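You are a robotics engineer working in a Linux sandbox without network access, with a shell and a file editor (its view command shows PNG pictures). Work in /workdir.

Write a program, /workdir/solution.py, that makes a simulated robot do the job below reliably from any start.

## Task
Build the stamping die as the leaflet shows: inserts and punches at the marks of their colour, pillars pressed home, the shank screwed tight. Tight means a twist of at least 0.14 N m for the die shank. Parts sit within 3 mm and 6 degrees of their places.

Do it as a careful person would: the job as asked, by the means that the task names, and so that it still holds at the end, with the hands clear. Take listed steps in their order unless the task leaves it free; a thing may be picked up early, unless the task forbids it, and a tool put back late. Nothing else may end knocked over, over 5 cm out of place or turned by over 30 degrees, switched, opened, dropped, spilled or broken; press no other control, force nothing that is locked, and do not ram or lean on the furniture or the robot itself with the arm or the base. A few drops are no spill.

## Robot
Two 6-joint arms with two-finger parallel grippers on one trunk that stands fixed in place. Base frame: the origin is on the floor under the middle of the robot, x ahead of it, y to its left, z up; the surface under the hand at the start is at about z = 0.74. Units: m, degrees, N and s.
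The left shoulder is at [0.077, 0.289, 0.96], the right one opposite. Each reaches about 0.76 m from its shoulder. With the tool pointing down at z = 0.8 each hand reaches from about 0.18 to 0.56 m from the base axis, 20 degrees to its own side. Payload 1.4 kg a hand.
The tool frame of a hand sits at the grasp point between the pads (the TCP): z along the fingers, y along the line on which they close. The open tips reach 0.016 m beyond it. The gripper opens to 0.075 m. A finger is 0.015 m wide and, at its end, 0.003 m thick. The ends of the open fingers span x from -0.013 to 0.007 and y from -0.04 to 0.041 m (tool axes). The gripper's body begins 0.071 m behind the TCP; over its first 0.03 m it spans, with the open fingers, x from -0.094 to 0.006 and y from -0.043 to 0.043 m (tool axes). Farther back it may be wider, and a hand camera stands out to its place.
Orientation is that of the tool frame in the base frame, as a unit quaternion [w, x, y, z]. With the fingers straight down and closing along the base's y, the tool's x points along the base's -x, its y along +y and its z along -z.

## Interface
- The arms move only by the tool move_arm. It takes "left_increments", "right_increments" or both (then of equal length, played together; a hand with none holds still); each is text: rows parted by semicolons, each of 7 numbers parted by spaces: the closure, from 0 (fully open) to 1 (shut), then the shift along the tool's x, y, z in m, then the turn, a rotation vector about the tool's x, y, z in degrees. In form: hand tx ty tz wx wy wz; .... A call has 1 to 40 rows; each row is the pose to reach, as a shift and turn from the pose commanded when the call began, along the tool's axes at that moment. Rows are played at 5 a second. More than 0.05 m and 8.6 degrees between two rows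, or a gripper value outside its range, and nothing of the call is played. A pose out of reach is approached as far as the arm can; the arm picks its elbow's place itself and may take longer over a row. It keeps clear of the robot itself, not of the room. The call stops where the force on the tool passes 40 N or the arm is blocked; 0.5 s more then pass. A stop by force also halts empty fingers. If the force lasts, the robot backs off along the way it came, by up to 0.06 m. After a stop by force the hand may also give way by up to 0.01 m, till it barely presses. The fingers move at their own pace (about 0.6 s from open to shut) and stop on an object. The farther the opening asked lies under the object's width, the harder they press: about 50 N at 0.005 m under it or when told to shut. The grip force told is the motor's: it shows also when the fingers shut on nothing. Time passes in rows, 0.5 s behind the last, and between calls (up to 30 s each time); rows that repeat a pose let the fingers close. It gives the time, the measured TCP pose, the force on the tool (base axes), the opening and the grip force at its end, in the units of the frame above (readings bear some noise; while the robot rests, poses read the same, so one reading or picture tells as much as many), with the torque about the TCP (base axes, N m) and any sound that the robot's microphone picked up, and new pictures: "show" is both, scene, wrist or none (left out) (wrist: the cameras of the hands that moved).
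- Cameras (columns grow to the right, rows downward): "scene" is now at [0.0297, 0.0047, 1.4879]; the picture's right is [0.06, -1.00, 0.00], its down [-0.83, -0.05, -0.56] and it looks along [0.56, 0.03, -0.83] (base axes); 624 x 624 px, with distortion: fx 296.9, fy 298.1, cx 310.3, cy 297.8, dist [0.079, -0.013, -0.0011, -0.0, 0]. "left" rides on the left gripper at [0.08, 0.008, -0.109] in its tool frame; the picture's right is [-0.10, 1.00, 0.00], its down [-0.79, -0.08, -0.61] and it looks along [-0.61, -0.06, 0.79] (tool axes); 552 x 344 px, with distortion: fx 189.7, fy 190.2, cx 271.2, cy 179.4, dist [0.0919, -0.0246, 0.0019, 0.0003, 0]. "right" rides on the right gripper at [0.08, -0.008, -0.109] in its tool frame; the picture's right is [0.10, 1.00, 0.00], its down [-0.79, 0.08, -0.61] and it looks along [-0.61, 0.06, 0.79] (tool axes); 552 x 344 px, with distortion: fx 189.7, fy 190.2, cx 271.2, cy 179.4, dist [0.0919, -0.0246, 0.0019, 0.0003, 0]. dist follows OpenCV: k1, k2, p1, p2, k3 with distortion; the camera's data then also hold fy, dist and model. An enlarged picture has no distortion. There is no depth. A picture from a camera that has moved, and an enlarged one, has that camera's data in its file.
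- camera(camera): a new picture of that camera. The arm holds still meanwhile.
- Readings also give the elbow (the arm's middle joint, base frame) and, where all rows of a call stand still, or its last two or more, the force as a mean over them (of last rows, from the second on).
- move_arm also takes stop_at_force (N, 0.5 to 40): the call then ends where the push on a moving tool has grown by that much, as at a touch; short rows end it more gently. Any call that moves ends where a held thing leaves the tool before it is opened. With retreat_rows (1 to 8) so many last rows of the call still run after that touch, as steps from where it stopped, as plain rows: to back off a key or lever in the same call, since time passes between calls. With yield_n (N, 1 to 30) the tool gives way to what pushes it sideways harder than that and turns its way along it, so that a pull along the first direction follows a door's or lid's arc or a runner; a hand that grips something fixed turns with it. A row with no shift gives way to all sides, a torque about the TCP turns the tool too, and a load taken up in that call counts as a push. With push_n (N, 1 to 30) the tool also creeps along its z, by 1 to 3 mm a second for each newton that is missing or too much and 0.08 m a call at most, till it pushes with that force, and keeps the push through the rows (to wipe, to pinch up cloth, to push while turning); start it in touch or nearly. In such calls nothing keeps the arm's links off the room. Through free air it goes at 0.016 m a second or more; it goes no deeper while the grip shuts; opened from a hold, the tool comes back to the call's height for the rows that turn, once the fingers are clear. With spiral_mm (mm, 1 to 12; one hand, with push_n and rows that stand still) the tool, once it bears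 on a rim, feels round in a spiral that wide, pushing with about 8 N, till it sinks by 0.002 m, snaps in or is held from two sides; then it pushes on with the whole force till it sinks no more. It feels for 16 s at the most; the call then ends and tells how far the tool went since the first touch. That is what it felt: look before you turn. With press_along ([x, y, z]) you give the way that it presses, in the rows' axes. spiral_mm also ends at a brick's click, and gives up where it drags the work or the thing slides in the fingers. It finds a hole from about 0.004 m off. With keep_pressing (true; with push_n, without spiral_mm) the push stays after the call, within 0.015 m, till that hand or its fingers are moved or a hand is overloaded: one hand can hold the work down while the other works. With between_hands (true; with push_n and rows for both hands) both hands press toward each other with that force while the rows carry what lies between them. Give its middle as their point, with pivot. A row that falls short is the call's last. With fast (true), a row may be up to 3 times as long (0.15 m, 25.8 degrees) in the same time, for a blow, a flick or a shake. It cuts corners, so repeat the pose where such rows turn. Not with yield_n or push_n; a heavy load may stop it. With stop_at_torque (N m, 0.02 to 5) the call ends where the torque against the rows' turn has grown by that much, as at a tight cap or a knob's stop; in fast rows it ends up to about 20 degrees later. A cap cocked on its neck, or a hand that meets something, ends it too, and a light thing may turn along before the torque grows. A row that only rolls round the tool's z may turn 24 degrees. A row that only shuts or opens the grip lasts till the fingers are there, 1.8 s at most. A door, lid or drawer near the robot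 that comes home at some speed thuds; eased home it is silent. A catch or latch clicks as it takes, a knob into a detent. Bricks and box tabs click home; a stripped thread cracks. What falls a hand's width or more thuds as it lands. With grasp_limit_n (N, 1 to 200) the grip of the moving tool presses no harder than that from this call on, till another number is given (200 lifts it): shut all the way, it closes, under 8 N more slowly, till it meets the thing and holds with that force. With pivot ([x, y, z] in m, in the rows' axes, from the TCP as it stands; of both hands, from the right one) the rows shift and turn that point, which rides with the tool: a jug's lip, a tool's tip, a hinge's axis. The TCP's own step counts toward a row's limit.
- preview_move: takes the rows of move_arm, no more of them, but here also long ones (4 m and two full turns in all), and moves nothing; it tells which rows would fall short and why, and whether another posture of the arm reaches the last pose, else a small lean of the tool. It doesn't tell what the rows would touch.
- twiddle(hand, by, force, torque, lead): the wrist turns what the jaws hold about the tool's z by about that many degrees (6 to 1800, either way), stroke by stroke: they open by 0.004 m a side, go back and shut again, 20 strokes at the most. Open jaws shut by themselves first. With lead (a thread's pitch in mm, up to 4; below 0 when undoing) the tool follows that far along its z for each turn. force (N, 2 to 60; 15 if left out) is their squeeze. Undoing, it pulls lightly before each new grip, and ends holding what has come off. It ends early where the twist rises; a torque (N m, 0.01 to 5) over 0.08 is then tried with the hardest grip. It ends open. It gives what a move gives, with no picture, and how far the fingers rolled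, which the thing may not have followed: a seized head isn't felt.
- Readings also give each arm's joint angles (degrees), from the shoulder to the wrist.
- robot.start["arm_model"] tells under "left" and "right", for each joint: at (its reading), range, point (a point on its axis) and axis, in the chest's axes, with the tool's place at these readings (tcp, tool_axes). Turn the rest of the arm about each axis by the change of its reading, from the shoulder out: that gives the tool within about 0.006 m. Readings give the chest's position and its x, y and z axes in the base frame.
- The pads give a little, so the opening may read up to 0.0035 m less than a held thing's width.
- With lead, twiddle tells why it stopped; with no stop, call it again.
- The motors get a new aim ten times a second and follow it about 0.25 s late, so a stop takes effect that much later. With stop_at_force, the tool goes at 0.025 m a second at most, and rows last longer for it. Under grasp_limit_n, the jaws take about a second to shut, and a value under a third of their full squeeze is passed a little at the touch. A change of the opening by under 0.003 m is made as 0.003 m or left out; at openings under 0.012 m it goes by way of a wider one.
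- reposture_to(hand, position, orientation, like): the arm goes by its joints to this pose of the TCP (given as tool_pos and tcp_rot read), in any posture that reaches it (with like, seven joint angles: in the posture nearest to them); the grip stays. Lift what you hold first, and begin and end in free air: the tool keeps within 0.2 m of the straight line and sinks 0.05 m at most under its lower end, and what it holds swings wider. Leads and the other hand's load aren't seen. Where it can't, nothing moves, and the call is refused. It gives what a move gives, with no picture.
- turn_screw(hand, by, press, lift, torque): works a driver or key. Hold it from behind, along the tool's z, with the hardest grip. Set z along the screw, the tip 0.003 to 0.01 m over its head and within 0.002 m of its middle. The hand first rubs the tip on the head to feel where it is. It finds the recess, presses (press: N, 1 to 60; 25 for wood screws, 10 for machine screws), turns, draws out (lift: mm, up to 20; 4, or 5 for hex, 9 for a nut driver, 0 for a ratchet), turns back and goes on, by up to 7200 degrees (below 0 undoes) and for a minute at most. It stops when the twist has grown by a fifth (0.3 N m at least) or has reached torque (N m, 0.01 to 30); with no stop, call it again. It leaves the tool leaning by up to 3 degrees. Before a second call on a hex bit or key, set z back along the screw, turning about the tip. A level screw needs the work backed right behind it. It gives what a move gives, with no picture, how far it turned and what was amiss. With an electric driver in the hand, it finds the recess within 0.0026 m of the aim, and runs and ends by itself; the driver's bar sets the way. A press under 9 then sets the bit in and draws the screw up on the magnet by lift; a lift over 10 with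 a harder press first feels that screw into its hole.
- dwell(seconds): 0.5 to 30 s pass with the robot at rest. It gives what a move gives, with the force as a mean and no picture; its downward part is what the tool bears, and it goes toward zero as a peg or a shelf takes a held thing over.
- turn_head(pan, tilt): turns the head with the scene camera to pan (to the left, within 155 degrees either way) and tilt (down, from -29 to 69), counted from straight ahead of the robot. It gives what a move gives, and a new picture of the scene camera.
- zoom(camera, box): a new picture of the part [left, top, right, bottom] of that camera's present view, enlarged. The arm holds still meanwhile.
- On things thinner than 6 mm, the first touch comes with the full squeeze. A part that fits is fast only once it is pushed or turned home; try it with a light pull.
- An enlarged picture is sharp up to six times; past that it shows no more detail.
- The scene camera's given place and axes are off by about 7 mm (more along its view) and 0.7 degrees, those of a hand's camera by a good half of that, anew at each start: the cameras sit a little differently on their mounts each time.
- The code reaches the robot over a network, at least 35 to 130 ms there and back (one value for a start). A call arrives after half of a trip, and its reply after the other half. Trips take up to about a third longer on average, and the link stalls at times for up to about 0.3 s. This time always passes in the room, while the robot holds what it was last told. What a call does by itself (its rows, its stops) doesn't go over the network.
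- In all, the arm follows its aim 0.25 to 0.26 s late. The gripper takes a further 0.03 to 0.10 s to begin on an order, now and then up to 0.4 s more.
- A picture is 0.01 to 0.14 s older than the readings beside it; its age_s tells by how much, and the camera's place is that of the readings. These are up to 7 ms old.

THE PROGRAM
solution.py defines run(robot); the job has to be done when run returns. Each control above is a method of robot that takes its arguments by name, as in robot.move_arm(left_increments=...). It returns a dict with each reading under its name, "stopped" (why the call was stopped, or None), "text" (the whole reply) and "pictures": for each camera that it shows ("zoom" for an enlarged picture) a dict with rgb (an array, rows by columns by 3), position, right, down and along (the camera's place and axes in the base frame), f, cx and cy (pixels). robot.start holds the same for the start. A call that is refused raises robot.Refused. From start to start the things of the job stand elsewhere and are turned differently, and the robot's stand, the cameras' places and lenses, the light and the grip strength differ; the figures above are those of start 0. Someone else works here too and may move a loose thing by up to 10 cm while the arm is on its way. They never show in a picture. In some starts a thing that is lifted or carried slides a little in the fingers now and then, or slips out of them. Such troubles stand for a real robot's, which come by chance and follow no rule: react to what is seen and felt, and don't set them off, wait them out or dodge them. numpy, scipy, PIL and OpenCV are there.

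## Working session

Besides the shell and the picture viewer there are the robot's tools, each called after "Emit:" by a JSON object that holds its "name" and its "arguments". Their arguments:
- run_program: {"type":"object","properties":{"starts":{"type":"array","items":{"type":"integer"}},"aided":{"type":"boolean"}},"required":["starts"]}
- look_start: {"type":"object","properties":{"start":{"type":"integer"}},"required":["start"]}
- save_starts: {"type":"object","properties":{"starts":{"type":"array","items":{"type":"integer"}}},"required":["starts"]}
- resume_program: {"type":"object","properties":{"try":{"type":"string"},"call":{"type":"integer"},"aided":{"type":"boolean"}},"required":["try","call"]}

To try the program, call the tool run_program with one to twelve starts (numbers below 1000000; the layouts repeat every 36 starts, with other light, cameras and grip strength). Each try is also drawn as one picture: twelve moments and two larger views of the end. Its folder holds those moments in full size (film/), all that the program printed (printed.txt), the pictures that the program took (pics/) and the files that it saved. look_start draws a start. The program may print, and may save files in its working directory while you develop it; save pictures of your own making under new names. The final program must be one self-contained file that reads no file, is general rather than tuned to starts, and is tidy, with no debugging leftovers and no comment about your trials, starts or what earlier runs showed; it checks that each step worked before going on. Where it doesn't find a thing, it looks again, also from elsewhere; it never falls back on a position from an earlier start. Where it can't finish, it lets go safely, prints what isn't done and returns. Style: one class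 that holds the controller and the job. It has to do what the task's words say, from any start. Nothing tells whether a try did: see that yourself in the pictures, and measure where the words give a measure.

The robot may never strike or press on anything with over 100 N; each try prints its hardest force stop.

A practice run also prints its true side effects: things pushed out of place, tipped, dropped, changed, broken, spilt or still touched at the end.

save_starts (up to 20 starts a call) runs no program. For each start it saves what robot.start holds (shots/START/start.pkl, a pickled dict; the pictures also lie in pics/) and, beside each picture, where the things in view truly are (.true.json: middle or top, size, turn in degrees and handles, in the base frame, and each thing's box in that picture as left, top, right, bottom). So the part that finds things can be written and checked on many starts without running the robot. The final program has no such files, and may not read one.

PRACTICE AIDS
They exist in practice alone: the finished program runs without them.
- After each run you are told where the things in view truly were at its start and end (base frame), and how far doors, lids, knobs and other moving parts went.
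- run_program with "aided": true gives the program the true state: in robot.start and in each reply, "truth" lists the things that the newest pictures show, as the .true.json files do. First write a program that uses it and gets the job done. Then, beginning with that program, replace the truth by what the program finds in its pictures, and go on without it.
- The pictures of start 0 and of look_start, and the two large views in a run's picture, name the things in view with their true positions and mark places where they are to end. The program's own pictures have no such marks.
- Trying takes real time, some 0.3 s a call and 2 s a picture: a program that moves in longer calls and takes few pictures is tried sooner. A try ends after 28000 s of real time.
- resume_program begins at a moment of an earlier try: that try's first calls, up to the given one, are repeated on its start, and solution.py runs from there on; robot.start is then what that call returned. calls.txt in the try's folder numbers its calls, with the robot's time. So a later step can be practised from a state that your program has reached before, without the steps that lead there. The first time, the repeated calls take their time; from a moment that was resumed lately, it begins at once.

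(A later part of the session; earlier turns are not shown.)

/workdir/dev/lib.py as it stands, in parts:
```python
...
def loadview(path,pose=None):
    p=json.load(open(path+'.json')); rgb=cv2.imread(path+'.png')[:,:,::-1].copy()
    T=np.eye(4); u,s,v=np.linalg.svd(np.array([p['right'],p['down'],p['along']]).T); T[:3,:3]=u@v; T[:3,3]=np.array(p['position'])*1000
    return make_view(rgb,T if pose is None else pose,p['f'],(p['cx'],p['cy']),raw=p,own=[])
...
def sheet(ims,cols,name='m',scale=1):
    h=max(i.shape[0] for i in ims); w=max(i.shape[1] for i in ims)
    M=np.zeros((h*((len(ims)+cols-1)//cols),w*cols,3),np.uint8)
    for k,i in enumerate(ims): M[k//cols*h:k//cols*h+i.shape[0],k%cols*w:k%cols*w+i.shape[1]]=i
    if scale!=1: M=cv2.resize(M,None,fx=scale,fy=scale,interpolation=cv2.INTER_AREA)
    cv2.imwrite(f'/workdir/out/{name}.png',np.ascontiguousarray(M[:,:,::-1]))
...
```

```bash
cd /workdir/dev; cat > t8.py <<'E'
from lib import *
PAL=np.array([[0,120,60],[255,0,0],[255,255,0],[0,60,255],[230,230,230],[90,0,120],[200,110,0]],float)
def classes(v): return np.clip(np.tensordot(v.colours,PAL,(0,0)),0,255).astype(np.uint8)
if __name__=='__main__':
  ims=[]
  for s,n in((0,4),(0,5),(4,5),(6,4)):
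    v=loadview(f'/workdir/runs/008_start{s}/pics/{n:03d}_zoom'); ims+=[v.rgb,classes(v)]
  sheet(ims,4,scale=.75)
  for s in range(9):
    v=loadview(f'/workdir/runs/008_start{s}/pics/005_zoom'); g=v.smooth[v.colours[0]>.9]; w=v.smooth[(v.smooth.min(2)>130)]
    print(s,np.median(g,0),np.median(w,0),np.median(g,0)/np.median(w,0))
E
python3 t8.py
```

```text
0 [ 29.58 107.98  83.61] [178.98 178.95 172.44] [0.17 0.6  0.48]
1 [ 36.38 107.9   83.09] [190.3  185.21 176.24] [0.19 0.58 0.47]
2 [ 34.97 123.64 102.33] [210.   216.54 217.26] [0.17 0.57 0.47]
3 [30.8  96.52 75.72] [189.7  179.66 172.38] [0.16 0.54 0.44]
4 [ 59.34 138.63  99.71] [240.46 226.79 200.76] [0.25 0.61 0.5 ]
5 [ 48.06 127.41  98.43] [220.24 216.5  204.79] [0.22 0.59 0.48]
6 [ 39.61 113.31  86.23] [185.5  179.34 168.35] [0.21 0.63 0.51]
7 [ 24.84 106.19  88.03] [173.09 181.89 182.68] [0.14 0.58 0.48]
8 [ 32.5  111.39  94.99] [180.88 181.36 187.2 ] [0.18 0.61 0.51]
```

View /workdir/out/m.png

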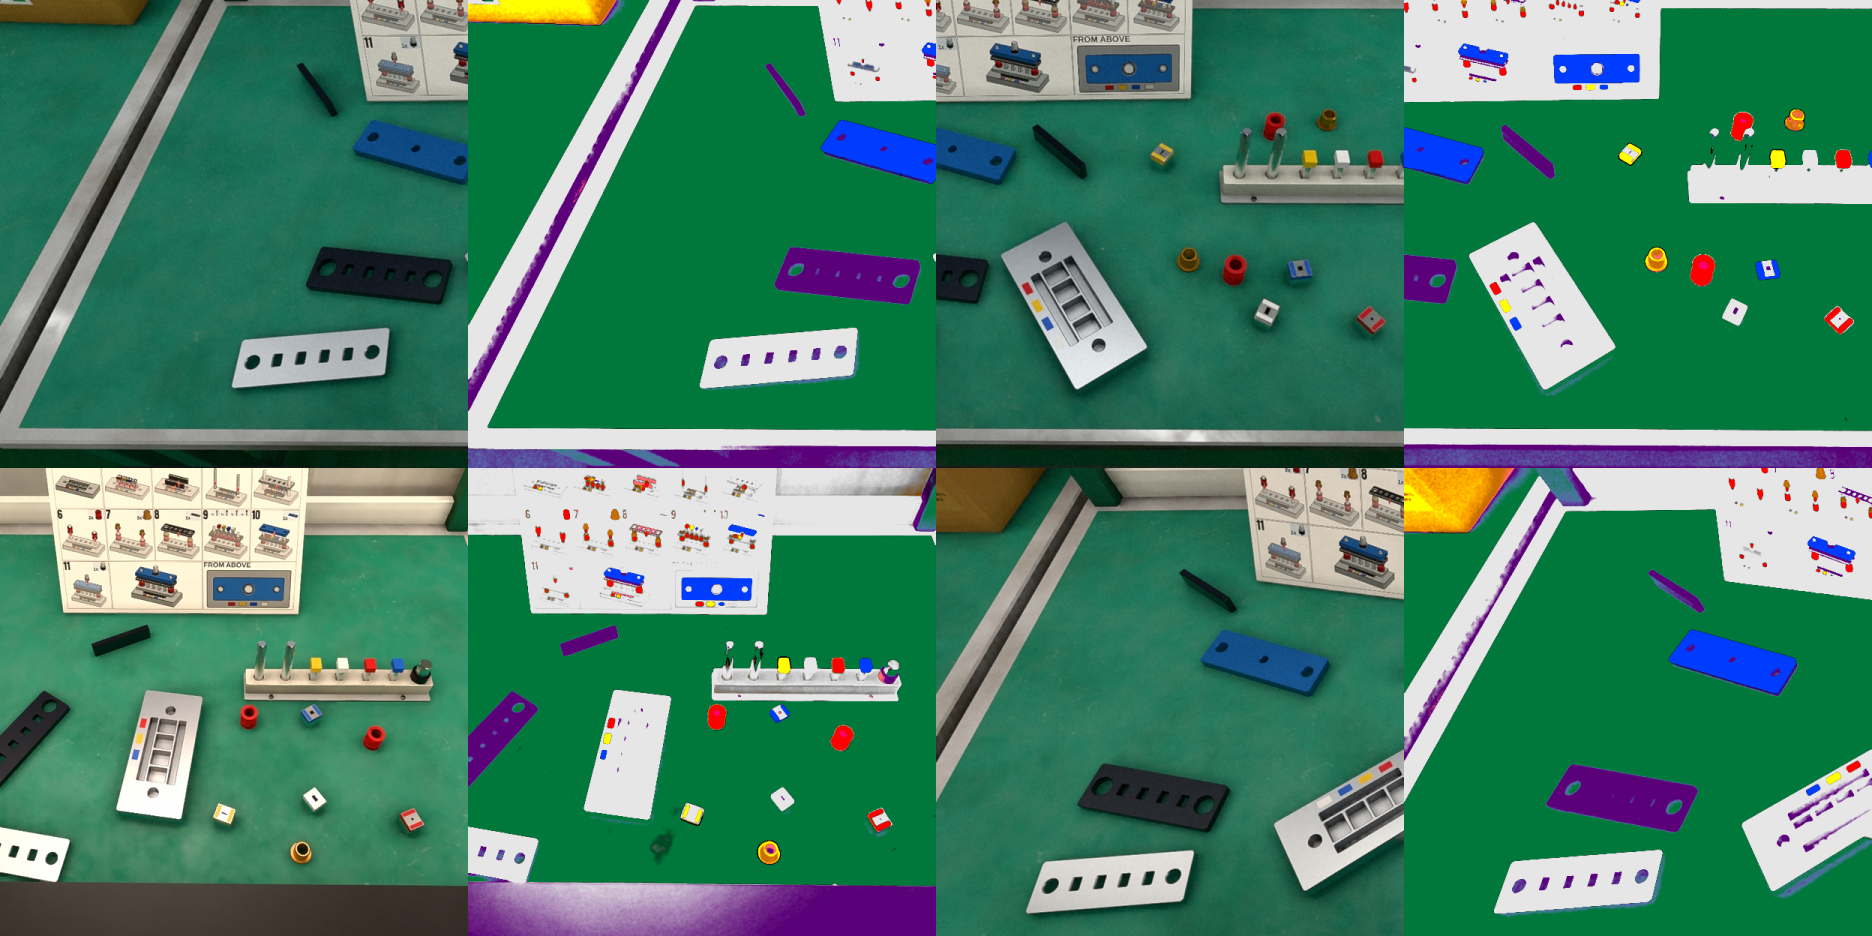

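```bash
cd /workdir && ls -la . src dev out runs && wc -l src/*
```

```text
.:
total 48
drwxr-xr-x  9 agent agent 4096 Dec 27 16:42 .
drwxr-xr-x 22 root  root  4096 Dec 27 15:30 ..
drwxr-xr-x  3 agent agent 4096 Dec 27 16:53 dev
-rw-r--r--  1 agent agent  809 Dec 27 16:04 lay.py
drwxr-xr-x  2 agent agent 4096 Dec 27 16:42 out
drwxr-xr-x  2 agent agent 4096 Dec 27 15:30 pics
drwxr-xr-x 18 agent agent 4096 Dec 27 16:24 runs
drwxr-xr-x 20 agent agent 4096 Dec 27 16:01 shots
-rw-r--r--  1 agent agent 1176 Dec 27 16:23 solution.py
drwxr-xr-x  2 agent agent 4096 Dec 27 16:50 src
drwxr-xr-x  3 agent agent 4096 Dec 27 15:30 start0

dev:
total 112
drwxr-xr-x 3 agent agent 4096 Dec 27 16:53 .
drwxr-xr-x 9 agent agent 4096 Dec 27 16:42 ..
drwxr-xr-x 2 agent agent 4096 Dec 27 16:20 __pycache__
-rw-r--r-- 1 agent agent 2434 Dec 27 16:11 c1.py
-rw-r--r-- 1 agent agent 2410 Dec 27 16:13 c2.py
-rw-r--r-- 1 agent agent 1166 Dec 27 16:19 cal0.py
-rw-r--r-- 1 agent agent 1894 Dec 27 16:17 ex.py
-rw-r--r-- 1 agent agent  786 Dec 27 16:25 f1.py
-rw-r--r-- 1 agent agent  607 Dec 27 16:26 g1.py
-rw-r--r-- 1 agent agent  852 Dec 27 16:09 k1.py
-rw-r--r-- 1 agent agent 1785 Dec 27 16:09 kin.py
-rw-r--r-- 1 agent agent 2429 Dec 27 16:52 lib.py
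-rw-r--r-- 1 agent agent  342 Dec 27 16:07 m1.py
-rw-r--r-- 1 agent agent 2126 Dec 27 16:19 m2.py
-rw-r--r-- 1 agent agent  771 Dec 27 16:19 m3.py
-rw-r--r-- 1 agent agent  764 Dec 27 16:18 mont.py
-rw-r--r-- 1 agent agent 1731 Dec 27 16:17 reach.py
-rw-r--r-- 1 agent agent  385 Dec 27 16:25 s1.py
-rw-r--r-- 1 agent agent 1018 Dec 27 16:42 t1.py
-rw-r--r-- 1 agent agent 1278 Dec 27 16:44 t2.py
-rw-r--r-- 1 agent agent  985 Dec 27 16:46 t3.py
-rw-r--r-- 1 agent agent 3018 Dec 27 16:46 t4.py
-rw-r--r-- 1 agent agent  353 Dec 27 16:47 t5.py
-rw-r--r-- 1 agent agent 1109 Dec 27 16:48 t6.py
-rw-r--r-- 1 agent agent  807 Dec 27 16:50 t7.py
-rw-r--r-- 1 agent agent  615 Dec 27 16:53 t8.py
-rw-r--r-- 1 agent agent 3750 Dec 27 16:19 tools.py
-rw-r--r-- 1 agent agent 1918 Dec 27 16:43 tune.py

out:
total 7584
drwxr-xr-x 2 agent agent    4096 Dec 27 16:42 .
drwxr-xr-x 9 agent agent    4096 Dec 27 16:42 ..
-rw-r--r-- 1 agent agent  212213 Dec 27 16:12 005_start0.pkl
-rw-r--r-- 1 agent agent  212423 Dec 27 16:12 005_start3.pkl
-rw-r--r-- 1 agent agent     256 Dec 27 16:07 T010.npy
-rw-r--r-- 1 agent agent   38776 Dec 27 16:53 all.py
-rw-r--r-- 1 agent agent     352 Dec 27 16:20 cal0.npy
-rw-r--r-- 1 agent agent 1545962 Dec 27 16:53 m.png
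-rw-r--r-- 1 agent agent 1680375 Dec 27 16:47 m1.png
-rw-r--r-- 1 agent agent 1362511 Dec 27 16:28 m2.png
-rw-r--r-- 1 agent agent 1479646 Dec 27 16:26 r.png
-rw-r--r-- 1 agent agent 1202704 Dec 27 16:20 r2.png

runs:
total 72
drwxr-xr-x 18 agent agent 4096 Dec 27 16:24 .
drwxr-xr-x  9 agent agent 4096 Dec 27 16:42 ..
drwxr-xr-x  3 agent agent 4096 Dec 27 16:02 002_start1
drwxr-xr-x  4 agent agent 4096 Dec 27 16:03 003_start0
drwxr-xr-x  4 agent agent 4096 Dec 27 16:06 004_start0
drwxr-xr-x  4 agent agent 4096 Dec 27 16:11 005_start0
drwxr-xr-x  4 agent agent 4096 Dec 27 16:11 005_start3
drwxr-xr-x  4 agent agent 4096 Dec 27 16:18 006_start0
drwxr-xr-x  4 agent agent 4096 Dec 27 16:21 007_start0
drwxr-xr-x  4 agent agent 4096 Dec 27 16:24 008_start0
drwxr-xr-x  4 agent agent 4096 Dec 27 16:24 008_start1
drwxr-xr-x  4 agent agent 4096 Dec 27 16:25 008_start2
drwxr-xr-x  4 agent agent 4096 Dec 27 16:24 008_start3
drwxr-xr-x  4 agent agent 4096 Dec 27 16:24 008_start4
drwxr-xr-x  4 agent agent 4096 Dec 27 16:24 008_start5
drwxr-xr-x  4 agent agent 4096 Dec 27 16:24 008_start6
drwxr-xr-x  4 agent agent 4096 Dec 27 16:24 008_start7
drwxr-xr-x  4 agent agent 4096 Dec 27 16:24 008_start8

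src:
total 56
drwxr-xr-x 2 agent agent  4096 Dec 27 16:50 .
drwxr-xr-x 9 agent agent  4096 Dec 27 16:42 ..
-rw-r--r-- 1 agent agent  4552 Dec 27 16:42 a_geometry.py
-rw-r--r-- 1 agent agent  9144 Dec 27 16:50 b_shapes.py
-rw-r--r-- 1 agent agent 11684 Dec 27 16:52 c_vision.py
-rw-r--r-- 1 agent agent 13396 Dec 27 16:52 d_robot.py
  113 src/a_geometry.py
  178 src/b_shapes.py
  223 src/c_vision.py
  270 src/d_robot.py
  784 total
```

```bash
cd /workdir && cat src/a_geometry.py src/b_shapes.py
```

```text
"""Builds the stamping die shown on the leaflet. Lengths are in mm, angles in degrees, forces in N."""

import itertools
from types import SimpleNamespace as Record

import cv2
import numpy as np
from scipy.optimize import least_squares
from scipy.spatial import ConvexHull
from scipy.spatial.transform import Rotation

inv = np.linalg.inv
norm = np.linalg.norm
TABLE = 740.0
UP = np.array([0.0, 0.0, 1.0])


# ---------------------------------------------------------------- poses (4 x 4, or stacks of them)

def motion(vector):
    """The pose made of a shift and a rotation vector."""
    vector = np.asarray(vector, float)
    flat = vector.reshape(-1, 6)
    pose = np.tile(np.eye(4), (len(flat), 1, 1))
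    pose[:, :3, :3] = Rotation.from_rotvec(np.radians(flat[:, 3:])).as_matrix()
    pose[:, :3, 3] = flat[:, :3]
    return pose.reshape(vector.shape[:-1] + (4, 4))


def vector_of(pose):
    """The inverse of motion."""
    spin = Rotation.from_matrix(pose[..., :3, :3].reshape(-1, 3, 3)).as_rotvec()
    return np.concatenate([pose[..., :3, 3], np.degrees(spin).reshape(pose.shape[:-2] + (3,))], -1)


def at(x=0.0, y=0.0, z=0.0, roll=0.0, pitch=0.0, yaw=0.0):
    """A shift and a turn about one of the axes."""
    return motion(np.stack(np.broadcast_arrays(x, y, z, roll, pitch, yaw), -1))


def carry(pose, points):
    return np.asarray(points, float) @ np.swapaxes(pose[..., :3, :3], -1, -2) + pose[..., None, :3, 3]


def heading(pose):
    return np.degrees(np.arctan2(pose[1, 0], pose[0, 0]))


def unit(vectors):
    return vectors / np.maximum(norm(vectors, axis=-1, keepdims=True), 1e-9)


# ---------------------------------------------------------------- arm kinematics

SHOULDERS = {"left": np.array([60.0, 300.0, 960.0]), "right": np.array([60.0, -300.0, 960.0])}
JOINT_LOW = np.array([-140, -84, 24, -84, -80, -113])
JOINT_HIGH = np.array([140, 114, 170, 84, 80, 113])
JOINT_AXES = (2, 1, 1, 1, 0, 2)
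LINKS = np.array([[0, 0, 0], [20, 0, 0], [0, 0, 264], [-60, 0, 245], [0, 0, 74], [0, 0, 0], [44, 0, 166.3]])


def frames(hand, joints):
    """The frames of the six joints and, last, of the tool."""
    joints = np.asarray(joints, float)
    chain = [at(*SHOULDERS[hand])]
    for index, axis in enumerate(JOINT_AXES):
        step = np.zeros(joints.shape)
        step[..., :3], step[..., 3 + axis] = LINKS[index], joints[..., index]
        chain.append(chain[-1] @ motion(step))
    return chain[1:] + [chain[-1] @ at(*LINKS[-1])]


def forward(hand, joints):
    return frames(hand, joints)[-1]


def inverse(hand, pose):
    """Joint angles for tool poses, elbow up; NaN where the arm is too short."""
    across, along = pose[..., :3, 0], pose[..., :3, 2]
    wrist = pose[..., :3, 3] - pose[..., :3, :3] @ LINKS[-1] - SHOULDERS[hand]
    swing = np.arctan2(wrist[..., 1], wrist[..., 0])
    outward = np.stack([np.cos(swing), np.sin(swing), 0 * swing], -1)
    pitch = np.arctan2((along * outward).sum(-1), -along[..., 2])
    radius = np.hypot(wrist[..., 0], wrist[..., 1]) - LINKS[1, 0] - LINKS[4, 2] * np.sin(pitch)
    height = wrist[..., 2] + LINKS[4, 2] * np.cos(pitch)
    upper, fore, span = LINKS[2, 2], norm(LINKS[3]), np.hypot(radius, height)
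    with np.errstate(invalid="ignore"):
        lift = np.arctan2(radius, height) - np.arccos((upper**2 + span**2 - fore**2) / (2 * upper * span))
        elbow = np.arccos((span**2 - upper**2 - fore**2) / (2 * upper * fore)) - np.arctan2(*LINKS[3, ::2])
        lean = -np.arcsin((along * np.cross(UP, outward)).sum(-1))
    back = -outward * np.cos(pitch)[..., None] - UP * np.sin(pitch)[..., None]
    roll = np.arctan2((np.cross(back, across) * along).sum(-1), (back * across).sum(-1))
    return np.degrees(np.stack([swing, lift, elbow, np.pi - pitch - lift - elbow, lean, roll], -1))


def slack(joints):
    """The distance to the nearest joint limit; negative beyond it or out of reach."""
    return np.nan_to_num(np.minimum(joints - JOINT_LOW, JOINT_HIGH - joints).min(-1), nan=-99)


def jacobian(hand, joints):
    """Shift of the tool (mm) and its turn (rad) for each radian of each joint."""
    chain = frames(hand, joints)
    axes = np.stack([frame[..., :3, axis] for frame, axis in zip(chain, JOINT_AXES)], -2)
    arms = np.stack([chain[-1][..., :3, 3] - frame[..., :3, 3] for frame in chain[:-1]], -2)
    return np.concatenate([np.cross(axes, arms), axes], -1)


def pointing(yaw, tilt):
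    """Fingers down, closing across the heading yaw, and leaning forward by tilt."""
    return at(yaw=yaw) @ at(pitch=180 - np.asarray(tilt, float))


# ---------------------------------------------------------------- shapes
# A shape has convex solids (to hide things and to collide with), edges (point, direction)
# and spots of known colour (point, normal, colour). Its origin is the middle of its underside.

COLOURS = ("table", "red", "yellow", "blue", "grey", "black", "bronze")


def outline(length, width, radius, z=0.0, centre=(0, 0)):
    """The corners of a rounded rectangle; a circle where the radius is half the width."""
    arc = np.radians(np.linspace(0, 90, 9 if radius > 4.5 else 3))
    quarters = [np.c_[sx * (length / 2 - radius) + radius * np.cos(arc + k * np.pi / 2),
                      sy * (width / 2 - radius) + radius * np.sin(arc + k * np.pi / 2), 0 * arc]
                for k, (sx, sy) in enumerate([(1, 1), (-1, 1), (-1, -1), (1, -1)])]
    return np.vstack(quarters) + [*centre, z]


def trace(corners, step):
    """Points and directions at even steps round a closed polygon."""
    sides = np.roll(corners, -1, 0) - corners
    ends = np.cumsum(norm(sides, axis=1))
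    count = max(int(ends[-1] / step), 8)
    way = (np.arange(count) + 0.5) * ends[-1] / count
    side = np.searchsorted(ends, way)
    directions = unit(sides[side])
    return np.c_[corners[side] + sides[side] - directions * (ends[side] - way)[:, None], directions]


def solid(corners, crisp=True):
    """A convex body; its silhouette is a usable edge if it is crisp."""
    planes = np.unique(ConvexHull(corners).equations.round(3), axis=0)
    if len(planes) > 18:
        angles = np.arange(16) * np.pi / 8
        normals = np.vstack([np.c_[np.cos(angles), np.sin(angles), 0 * angles], UP, -UP])
        planes = np.c_[normals, -(corners @ normals.T).max(0)]
    return Record(solids=[Record(corners=corners, planes=planes, crisp=crisp)])


def rim(length, width, radius, z, centre=(0, 0)):
    return Record(edges=[trace(outline(length, width, radius, z, centre), 1.0 + length / 60)])


def spots(colour, length, width, radius, z, centre=(0, 0), facing=0):
    """A ring of spots on a level face, or on one that faces outward (1) or inward (-1)."""
    ring = trace(outline(length, width, radius, z, centre), (length + width) / 12 + 1)
    normals = facing * np.cross(ring[:, 3:], UP) if facing else np.tile(UP, (len(ring), 1))
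    return Record(spots=[np.c_[ring[:, :3], normals, np.full(len(ring), COLOURS.index(colour))]])


def join(*pieces):
    return Record(**{key: [item for piece in pieces for item in getattr(piece, key, [])]
                     for key in ("solids", "edges", "spots")})


def block(length, width, radius, low, high, top=None, side=None, bevel=0.0, centre=(0, 0), crisp=True):
    """An upright prism with the colours of its top and sides; bare metal sides have none."""
    face = (length - 2 * bevel, width - 2 * bevel, max(radius - bevel, 0))
    corners = [outline(*face, high, centre)] + [outline(length, width, radius, z, centre) for z in (low, high - bevel)]
    inset = min(width / 10, 2.5)
    pieces = [solid(np.vstack(corners), crisp)]
    if top:
        pieces.append(spots(top, face[0] - 2 * inset, face[1] - 2 * inset, max(face[2] - inset, 0), high, centre))
    if side:
        pieces += [spots(side, length, width, radius, low + (high - low) * share, centre, 1) for share in (0.25, 0.75)]
    return join(*pieces)


def patch(colour, length, width, z, centre):
    return join(rim(length, width, 0.8, z, centre), spots(colour, length * 0.7, width * 0.4, 0, z, centre))


def halo(length, width, radius, high, gap=3.0):
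    """The table that shows round a thing: beyond its top and before its foot."""
    ring = (length + 2 * gap, width + 2 * gap, radius + gap)
    return join(spots("table", *ring, high, facing=-1), spots("table", *ring, 0, facing=1))


STATIONS = (-39, -13, 13, 39)
MARKS = ("red", "yellow", "blue", "grey")
MARK_ROW = -37.1
POSTS = (-66, 66)
SLOTS = (-22.1, 22.1)
RACK_PLACES = (-126, -84, -42, 0, 42, 84, 126)
FINGER = np.array([(15, -6.7, 2.7), (-12.2, -26.3, 7.5), (-40, -46, 19), (-68, -66, 25)])  # z, back edge, thickness


def plate(colour, thickness, mouth, openings, side=None):
    return join(block(166, 56, 4, 0, thickness, colour, side, crisp=bool(side)), rim(165.4, 55.4, 4, thickness),
                *[rim(mouth, mouth, mouth / 2, thickness, (x, 0)) for x in POSTS], *openings, halo(166, 56, 4, thickness))


def insert(colour):
    return join(block(21, 25, 1.2, 0, 17, crisp=False), block(21, 25, 1.2, 17, 25, side=colour, bevel=0.6),
                *[patch(colour, 19, 5.3, 25, (0, y)) for y in (-8.9, 8.9)], halo(21, 25, 1.2, 25))


def punch(colour):
    return join(block(9, 13, 1, 0, 55, crisp=False), block(15, 19, 1, 55, 67, colour, colour, bevel=0.3))


def fingers(opening):
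    """Both fingers in the tool's frame, each a thin tip on a thick root, with their outlines."""
    pieces = []
    for side in (-1, 1):
        def corner(level, back, outer):
            z, rear, thickness = FINGER[level]
            return [rear if back else 6, side * (opening / 2 + outer * thickness), z]

        for levels in ((0, 1), (1, 2, 3)):
            pieces.append(solid(np.array([corner(*key) for key in itertools.product(levels, (0, 1), (0, 1))]), False))
        line = [corner(*key) for key in ((1, 1, 0), (0, 1, 0), (0, 0, 0), (0, 0, 1), (1, 0, 1), (2, 0, 1))]
        pieces.append(Record(edges=[trace(np.array(line + line[-2:0:-1]), 2.0)]))
    return join(*pieces)


def leaflet():
    """A board that leans back from its lower edge, with the prop behind it."""
    board = at(pitch=-60)
    corners = np.vstack([carry(board, outline(305, 428, 0, 0, (152.5, 0))), outline(170, 428, 0, 0, (85, 0))])
    paper = carry(board, trace(outline(60, 420, 0, 0, (34, 0)), 20)[:, :3])
    table = [(-6, y, 0) for y in range(-200, 201, 20)] + [(x, y, 0) for x in range(0, 40, 5) for y in (-222, 222)]
    marks = [np.c_[points, np.tile([*UP, COLOURS.index(colour)], (len(points), 1))]
             for points, colour in ((paper, "grey"), (table, "table"))]
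    return join(solid(corners), Record(spots=marks))


def skin(shape, step):
    """Points all over the surfaces of a shape's solids, about a step apart."""
    points = []
    for piece in shape.solids:
        for triangle in piece.corners[ConvexHull(piece.corners).simplices]:
            count = int(np.ptp(triangle, axis=0).max() / step) + 1
            shares = [(i, j, count - i - j) for i in range(count + 1) for j in range(count + 1 - i)]
            points.append(np.array(shares) / count @ triangle)
    points = np.vstack(points)
    return points[np.unique(np.round(points / (0.7 * step)), axis=0, return_index=True)[1]]


def clearance(points, bodies, enough=25.0):
    """The smallest gap between the points and the bodies, up to enough."""
    points = points.reshape(-1, 3)
    gap = enough
    for shape, pose in bodies:
        corners = carry(pose, np.vstack([piece.corners for piece in shape.solids]))
        near = points[points[:, 2] < corners[:, 2].max() + enough]
        near = carry(inv(pose), near[((near > corners.min(0) - enough) & (near < corners.max(0) + enough)).all(1)])
        for piece in shape.solids:
            gap = (near @ piece.planes[:, :3].T + piece.planes[:, 3]).max(1).min(initial=gap)
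    return gap


PUNCH_SLOTS = [rim(11.3, 15.3, 1.2, 10, (x, 0)) for x in STATIONS]
SHAPES = {
    "shoe": join(block(196, 92, 4, 0, 24, "grey", crisp=False), rim(195.3, 91.2, 4, 24), halo(196, 92, 4, 24),
                 *[rim(23, 27.2, 2, 24, (x, 0)) for x in STATIONS],
                 *[rim(102.2, 12.3, 2, 24, (0, y)) for y in SLOTS],
                 *[rim(15.8, 15.8, 7.9, 24, (x, 0)) for x in POSTS],
                 *[rim(15.8, 8.9, 0.8, 24, (x, MARK_ROW)) for x in STATIONS]),
    "rack": join(block(294, 30, 1.5, 4, 32, "grey", "grey", bevel=0.5), block(294, 46, 2, 0, 4), halo(294, 46, 2, 4)),
    "leaflet": leaflet(),
    "guide": join(block(100, 10, 0.5, 0, 28, "black", "black"), halo(100, 10, 0, 28)),
    "pillar": join(block(14, 14, 7, 0, 116, bevel=2), rim(10, 10, 5, 116)),
    "stripper": plate("grey", 10, 17, PUNCH_SLOTS),
    "holder": plate("black", 10, 23.5, PUNCH_SLOTS, "black"),
    "top plate": plate("blue", 14, 17, [rim(12.8, 12.8, 6.4, 14)], "blue"),
    "spring": join(block(26, 26, 13, 0, 32, "red", "red"), rim(15.4, 15.4, 7.7, 32), halo(26, 26, 13, 32)),
    "bush": join(block(28, 28, 14, 0, 3.5, "bronze"), block(21, 21, 10.5, 3.5, 22, "bronze", bevel=1.2),
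                 rim(15.4, 15.4, 7.7, 22), rim(28, 28, 14, 3.5), halo(28, 28, 14, 3.5)),
    "shank": join(block(10, 10, 5, 0, 12, crisp=False), block(27.5, 27.5, 13.75, 12, 29, side="black"),
                  block(20, 20, 10, 29, 51, bevel=1.5), rim(17, 17, 8.5, 51)),
    **{colour + " insert": insert(colour) for colour in MARKS},
    **{colour + " punch": punch(colour) for colour in MARKS},
}
PALM = join(block(100, 92, 10, -130, -69, centre=(-44, 0)), block(76, 76, 38, -205, -130, centre=(-44, 0)),
            block(44, 50, 4, -140, -92, centre=(84, 0)), block(70, 24, 2, -140, -112, centre=(35, 0)))
PALM_SKIN = skin(PALM, 12)
TRUNK = (block(235, 830, 5, 865, 897, centre=(38, 0)), at())
```

```bash
cd /workdir && cat src/c_vision.py
```

```text
# ---------------------------------------------------------------- vision
# A view has a picture, the camera's pose and its pinhole figures. A body is (shape, pose).

def project(view, points):
    local = (points - view.pose[:3, 3]) @ view.pose[:3, :3]
    return view.centre + view.focal * local[..., :2] / np.maximum(local[..., 2:], 1.0)


def inside(view, pixels, border=0):
    return ((pixels >= border) & (pixels <= np.array(view.rgb.shape[1::-1]) - 1 - border)).all(-1)


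def read_maps(maps, layers, pixels):
    columns, rows = np.moveaxis((pixels + 0.5).astype(np.int32), -1, 0)
    return maps[layers, rows.clip(0, maps.shape[1] - 1), columns.clip(0, maps.shape[2] - 1)]


def colour_maps(image):
    """How much each pixel looks like each of COLOURS, from 0 to 1."""
    hue, saturation, value = cv2.split(cv2.cvtColor(image, cv2.COLOR_RGB2HSV))

    def above(values, low, high):
        return np.clip((values - low) / (high - low), 0, 1)

    def tint(middle, width):
        return above(np.abs((hue - middle + 180) % 360 - 180), width + 8, width) * above(saturation, 0.28, 0.42)

    green = image[..., 1][(tint(160, 22) > 0.5) & (value > 50)]
    level = np.median(green) if green.size > 0.05 * hue.size else 110.0
    lit = above(value / level, 0.42, 0.58)
    return np.stack([tint(160, 24) * above(value / level, 0.3, 0.45), tint(357, 14) * above(value, 25, 45),
                     tint(50, 8) * above(value / level, 0.7, 1.0), tint(214, 16) * lit,
                     above(saturation, 0.36, 0.22) * lit, 1 - lit, tint(45, 25) * above(value, 15, 30)])


def edge_maps(image):
    """Edge strength for eight directions of the edge's normal."""
    dx, dy = (cv2.Sobel(image, cv2.CV_32F, *order, scale=1 / 8) for order in ((1, 0), (0, 1)))
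    xx, xy, yy = (np.einsum("ijk,ijk->ij", a, b) for a, b in ((dx, dx), (dx, dy), (dy, dy)))
    turns = [(float(np.cos(angle)), float(np.sin(angle))) for angle in np.arange(8) * np.pi / 8]
    maps = [np.tanh(np.sqrt(np.abs(c * c * xx + 2 * c * s * xy + s * s * yy)) / 11) for c, s in turns]
    return [np.maximum(maps[k] - 0.7 * maps[k - 4], 0) for k in range(8)]


def hidden(points, eye, bodies, margin):
    """Which points lie behind one of the bodies, grown by the margin."""
    blocked = np.zeros(len(points), bool)
    for shape, pose in bodies:
        local = carry(inv(pose), np.vstack([points, eye]))
        for piece in shape.solids:
            heights = local @ piece.planes[:, :3].T + piece.planes[:, 3] - margin
            start, rise = heights[:-1], heights[-1] - heights[:-1]
            crossing = -start / np.where(np.abs(rise) < 1e-9, 1e-9, rise)
            entry = np.where(rise <= -1e-9, crossing, 0).max(1, initial=0)
            blocked |= entry < np.where(rise > -1e-9, crossing, 1).min(1, initial=1)
    return blocked


def cover(view, bodies, grow=2):
    """The pixels that the bodies take up."""
    mask = np.zeros(view.rgb.shape[:2], np.uint8)
    for shape, pose in bodies:
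        for piece in shape.solids:
            pixels = project(view, carry(pose, piece.corners)).clip(-9999, 9999)
            cv2.fillConvexPoly(mask, cv2.convexHull(pixels.round().astype(np.int32)), 1)
    return cv2.dilate(mask, np.ones((2 * grow + 1,) * 2, np.uint8)) > 0


def visible_edges(view, bodies, others):
    """Points and directions of the bodies' rims and silhouettes that the view shows."""
    found = []
    for shape, pose in bodies:
        edges = list(shape.edges)
        for piece in shape.solids:
            if piece.crisp:
                pixels = project(view, carry(pose, piece.corners)).astype(np.float32)
                hull = piece.corners[cv2.convexHull(pixels, returnPoints=False)[:, 0]]
                edges.append(trace(hull, 1.0 + np.ptp(hull, axis=0).max() / 60))
        found += [np.c_[carry(pose, edge[:, :3]), edge[:, 3:] @ pose[:3, :3].T] for edge in edges]
    edges = np.vstack(found)
    edges = edges[inside(view, project(view, edges[:, :3]), 4)]
    eye = view.pose[:3, 3]
    return edges[~hidden(edges[:, :3], eye, bodies, -0.45) & ~hidden(edges[:, :3], eye, others, 0.8)]


def linearise(view, edges, pivot):
    """The edges' pixels and normals, and how the pixels follow a small motion about the pivot."""
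    pixels = project(view, edges[:, :3])
    normals = unit(project(view, edges[:, :3] + 0.1 * edges[:, 3:]) - pixels)[:, ::-1] * [-1, 1]
    moved = project(view, carry(pivot @ motion(0.01 * np.eye(6)) @ inv(pivot), edges[:, :3]))
    return pixels, normals, (moved - pixels) / 0.01


def nearest_edges(image, pixels, normals, width):
    """The offset along each normal to the most likely edge, and that edge's strength."""
    offsets = np.linspace(-2.5, 2.5, 41) * width
    along = normals[:, None, ::-1] * [-1, 1]

    def profile(shift):
        grid = pixels[:, None] + (offsets + shift)[:, None] * normals[:, None]
        return sum(cv2.remap(image, (grid + k * along).astype(np.float32), None, cv2.INTER_LINEAR,
                             borderMode=cv2.BORDER_REPLICATE) for k in (-1, 0, 1)) / 3

    slope = norm(profile(1) - profile(-1), axis=2) / 2
    before, middle, after = slope[:, :-2], slope[:, 1:-1], slope[:, 2:]
    peaks = np.tanh(middle / 10) * ((middle >= before) & (middle > after))
    best = np.arange(len(pixels)), (peaks * np.exp(-0.5 * (offsets[1:-1] / width) ** 2)).argmax(1)
    bend = np.maximum(2 * middle - before - after, 1e-6)[best]
    between = np.clip(0.5 * (after - before)[best] / bend, -0.5, 0.5)
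    return offsets[1:-1][best[1]] + between * (offsets[1] - offsets[0]), peaks[best]


def align(view, bodies, others, pivot, spread):
    """Moves the bodies as one, about the pivot and within the spread, onto the picture's edges.

    Gives that move, the share of their edges that the picture bears out, and the information gained.
    """
    spread = np.asarray(spread, float)
    best = Record(move=np.eye(4), support=0.0, merit=-np.inf, information=np.zeros((6, 6)))
    edges = visible_edges(view, bodies, others)
    if len(edges) < 12:
        return best
    scale = view.focal / np.median(norm(edges[:, :3] - view.pose[:3, 3], axis=1))
    pixels, normals, slopes = linearise(view, edges[::len(edges) // 250 + 1], pivot)
    layers = np.round(np.arctan2(normals[:, 1], normals[:, 0]) * 8 / np.pi).astype(int) % 8
    random = np.random.default_rng(0)
    stray = np.sqrt(np.mean(np.sum((spread[:, None] * (slopes * normals).sum(2)) ** 2, 0)))
    guesses = random.normal(size=(3000, 6))
    corner = np.maximum(pixels.min(0) - 5 * stray - 8, 0).astype(int)
    end = (pixels.max(0) + 5 * stray + 8).astype(int)
    for step in (0.4, 0.25, 0.15, 0.08):
        blur = max(0.4 * step * stray, 0.3 * scale, 1.0)
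        maps = np.stack([cv2.GaussianBlur(layer[corner[1]:end[1], corner[0]:end[0]], (0, 0), blur) for layer in view.edges])
        scores = read_maps(maps, layers, pixels - corner + np.tensordot(guesses * spread, slopes, 1)).mean(1)
        leaders = guesses[np.argsort(-scores * np.exp(-0.006 * (guesses**2).sum(1)))[:30]]
        guesses = np.vstack([leaders, np.repeat(leaders, 40, 0) + step * random.normal(size=(1200, 6))])
    noise = np.hypot(0.4, 0.15 * scale)
    for state in (guesses[0] * spread, np.zeros(6)):
        for count, width in enumerate(np.array([4, 3, 2.2, 1.6, 1.6, 1.6]) * noise):
            move = pivot @ motion(state) @ inv(pivot)
            if count in (0, 3):
                edges = visible_edges(view, [(shape, move @ pose) for shape, pose in bodies], others)
                rest = np.c_[carry(inv(move), edges[:, :3]), edges[:, 3:] @ move[:3, :3]]
            if len(rest) < 12:
                break
            edges = np.c_[carry(move, rest[:, :3]), rest[:, 3:] @ move[:3, :3].T]
            pixels, normals, slopes = linearise(view, edges, move @ pivot)
            slopes = (slopes * normals).sum(2).T
            offsets, strength = nearest_edges(view.smooth, pixels, normals, width)
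            change = np.zeros(6)
            for _ in range(3):
                weights = strength / (1 + ((offsets - slopes @ change) / (0.6 * width)) ** 2) ** 2
                weights *= min(1.0, 8 / np.sqrt(len(edges)) / 2.5) / noise**2
                information = slopes.T * weights @ slopes
                change = np.linalg.solve(information + np.diag(spread**-2),
                                         slopes.T @ (weights * offsets) - state / spread**2)
            state = vector_of(motion(state) @ motion(change))
        else:
            support = np.mean(strength * np.exp(-0.5 * ((offsets - slopes @ change) / (1.5 * noise)) ** 2))
            merit = support - 0.004 * np.sum((state / spread) ** 2)
            if merit > best.merit:
                best = Record(move=pivot @ motion(state) @ inv(pivot), support=support, merit=merit,
                              information=information)
    return best


def likeness(view, maps, shape, poses):
    """How well the colours in the picture suit the shape at each pose, from 0 to 1."""
    marks = np.vstack(shape.spots)
    points = carry(poses, marks[:, :3])
    normals = marks[:, 3:6] @ np.swapaxes(poses[..., :3, :3], -1, -2)
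    facing = (normals * (view.pose[:3, 3] - points)).sum(-1) > 0
    pixels, colours = project(view, points), marks[:, 6].astype(int)
    values = np.where(inside(view, pixels), read_maps(maps, colours, pixels), 0.4)
    groups = (colours[:, None] == np.unique(colours)).astype(float)
    shares = ((values * facing) @ groups + 0.25) / (facing @ groups + 0.5)
    return np.exp(np.log(shares).mean(-1))


def masked_maps(view, others):
    """Colour maps that say nothing either way where other things are."""
    maps = view.colours.copy()
    maps[:, cover(view, others)] = 0.4
    return maps


def search(view, maps, shape, rest, low, high, yaws):
    """Likely poses, best first, of a shape that rests on the table between two corners."""
    marks = np.vstack(shape.spots)
    own = marks[marks[:, 6] > 0]
    points = carry(rest, own[:, :3])
    step = np.clip(np.ptp(points, axis=0)[:2].min() / 4, 4.0, 14.0)
    places = np.stack(np.meshgrid(*[np.arange(a, b, step) for a, b in zip(low, high)]), -1).reshape(-1, 2)
    middle = project(view, np.c_[places, np.full(len(places), TABLE + points[:, 2].mean())])
    reach = int(4 * step * view.focal / norm(view.pose[:3, 3] - [*places.mean(0), TABLE])) + 1
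    near = cv2.blur(np.float32(maps[np.bincount(own[:, 6].astype(int)).argmax()] > 0.5), (reach, reach))
    places = places[inside(view, middle) & (read_maps(near[None], 0, middle) > 0.12)]
    if not len(places):
        return []
    spread = np.array([step, step, 15.0])
    states = np.vstack([np.c_[places, np.full(len(places), yaw)] for yaw in yaws])
    random = np.random.default_rng(0)

    def lying(states):
        return at(states[:, 0], states[:, 1], TABLE, yaw=states[:, 2]) @ rest

    def rate(states):
        return np.concatenate([likeness(view, maps, shape, lying(states[k:k + 500])) for k in range(0, len(states), 500)])

    scores, seeds = rate(states), []
    while len(seeds) < 10 and scores.max() > 0:
        seeds.append(states[scores.argmax()])
        scores[(np.abs(states - seeds[-1]) < 2.5 * spread).all(1)] = 0
    seeds = np.array(seeds)
    for share in (0.8, 0.6, 0.5, 0.4, 0.3, 0.2, 0.12, 0.06):
        steps = share * spread * random.normal(size=(60, 3)) * (random.random((60, 3)) < 0.7)
        trials = seeds[:, None] + np.vstack([np.zeros(3), steps])
        scores = rate(trials.reshape(-1, 3)).reshape(len(seeds), -1)
        seeds = trials[np.arange(len(seeds)), scores.argmax(1)]
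    order = np.argsort(-scores.max(1))
    return list(zip(scores.max(1)[order], lying(seeds[order])))
```

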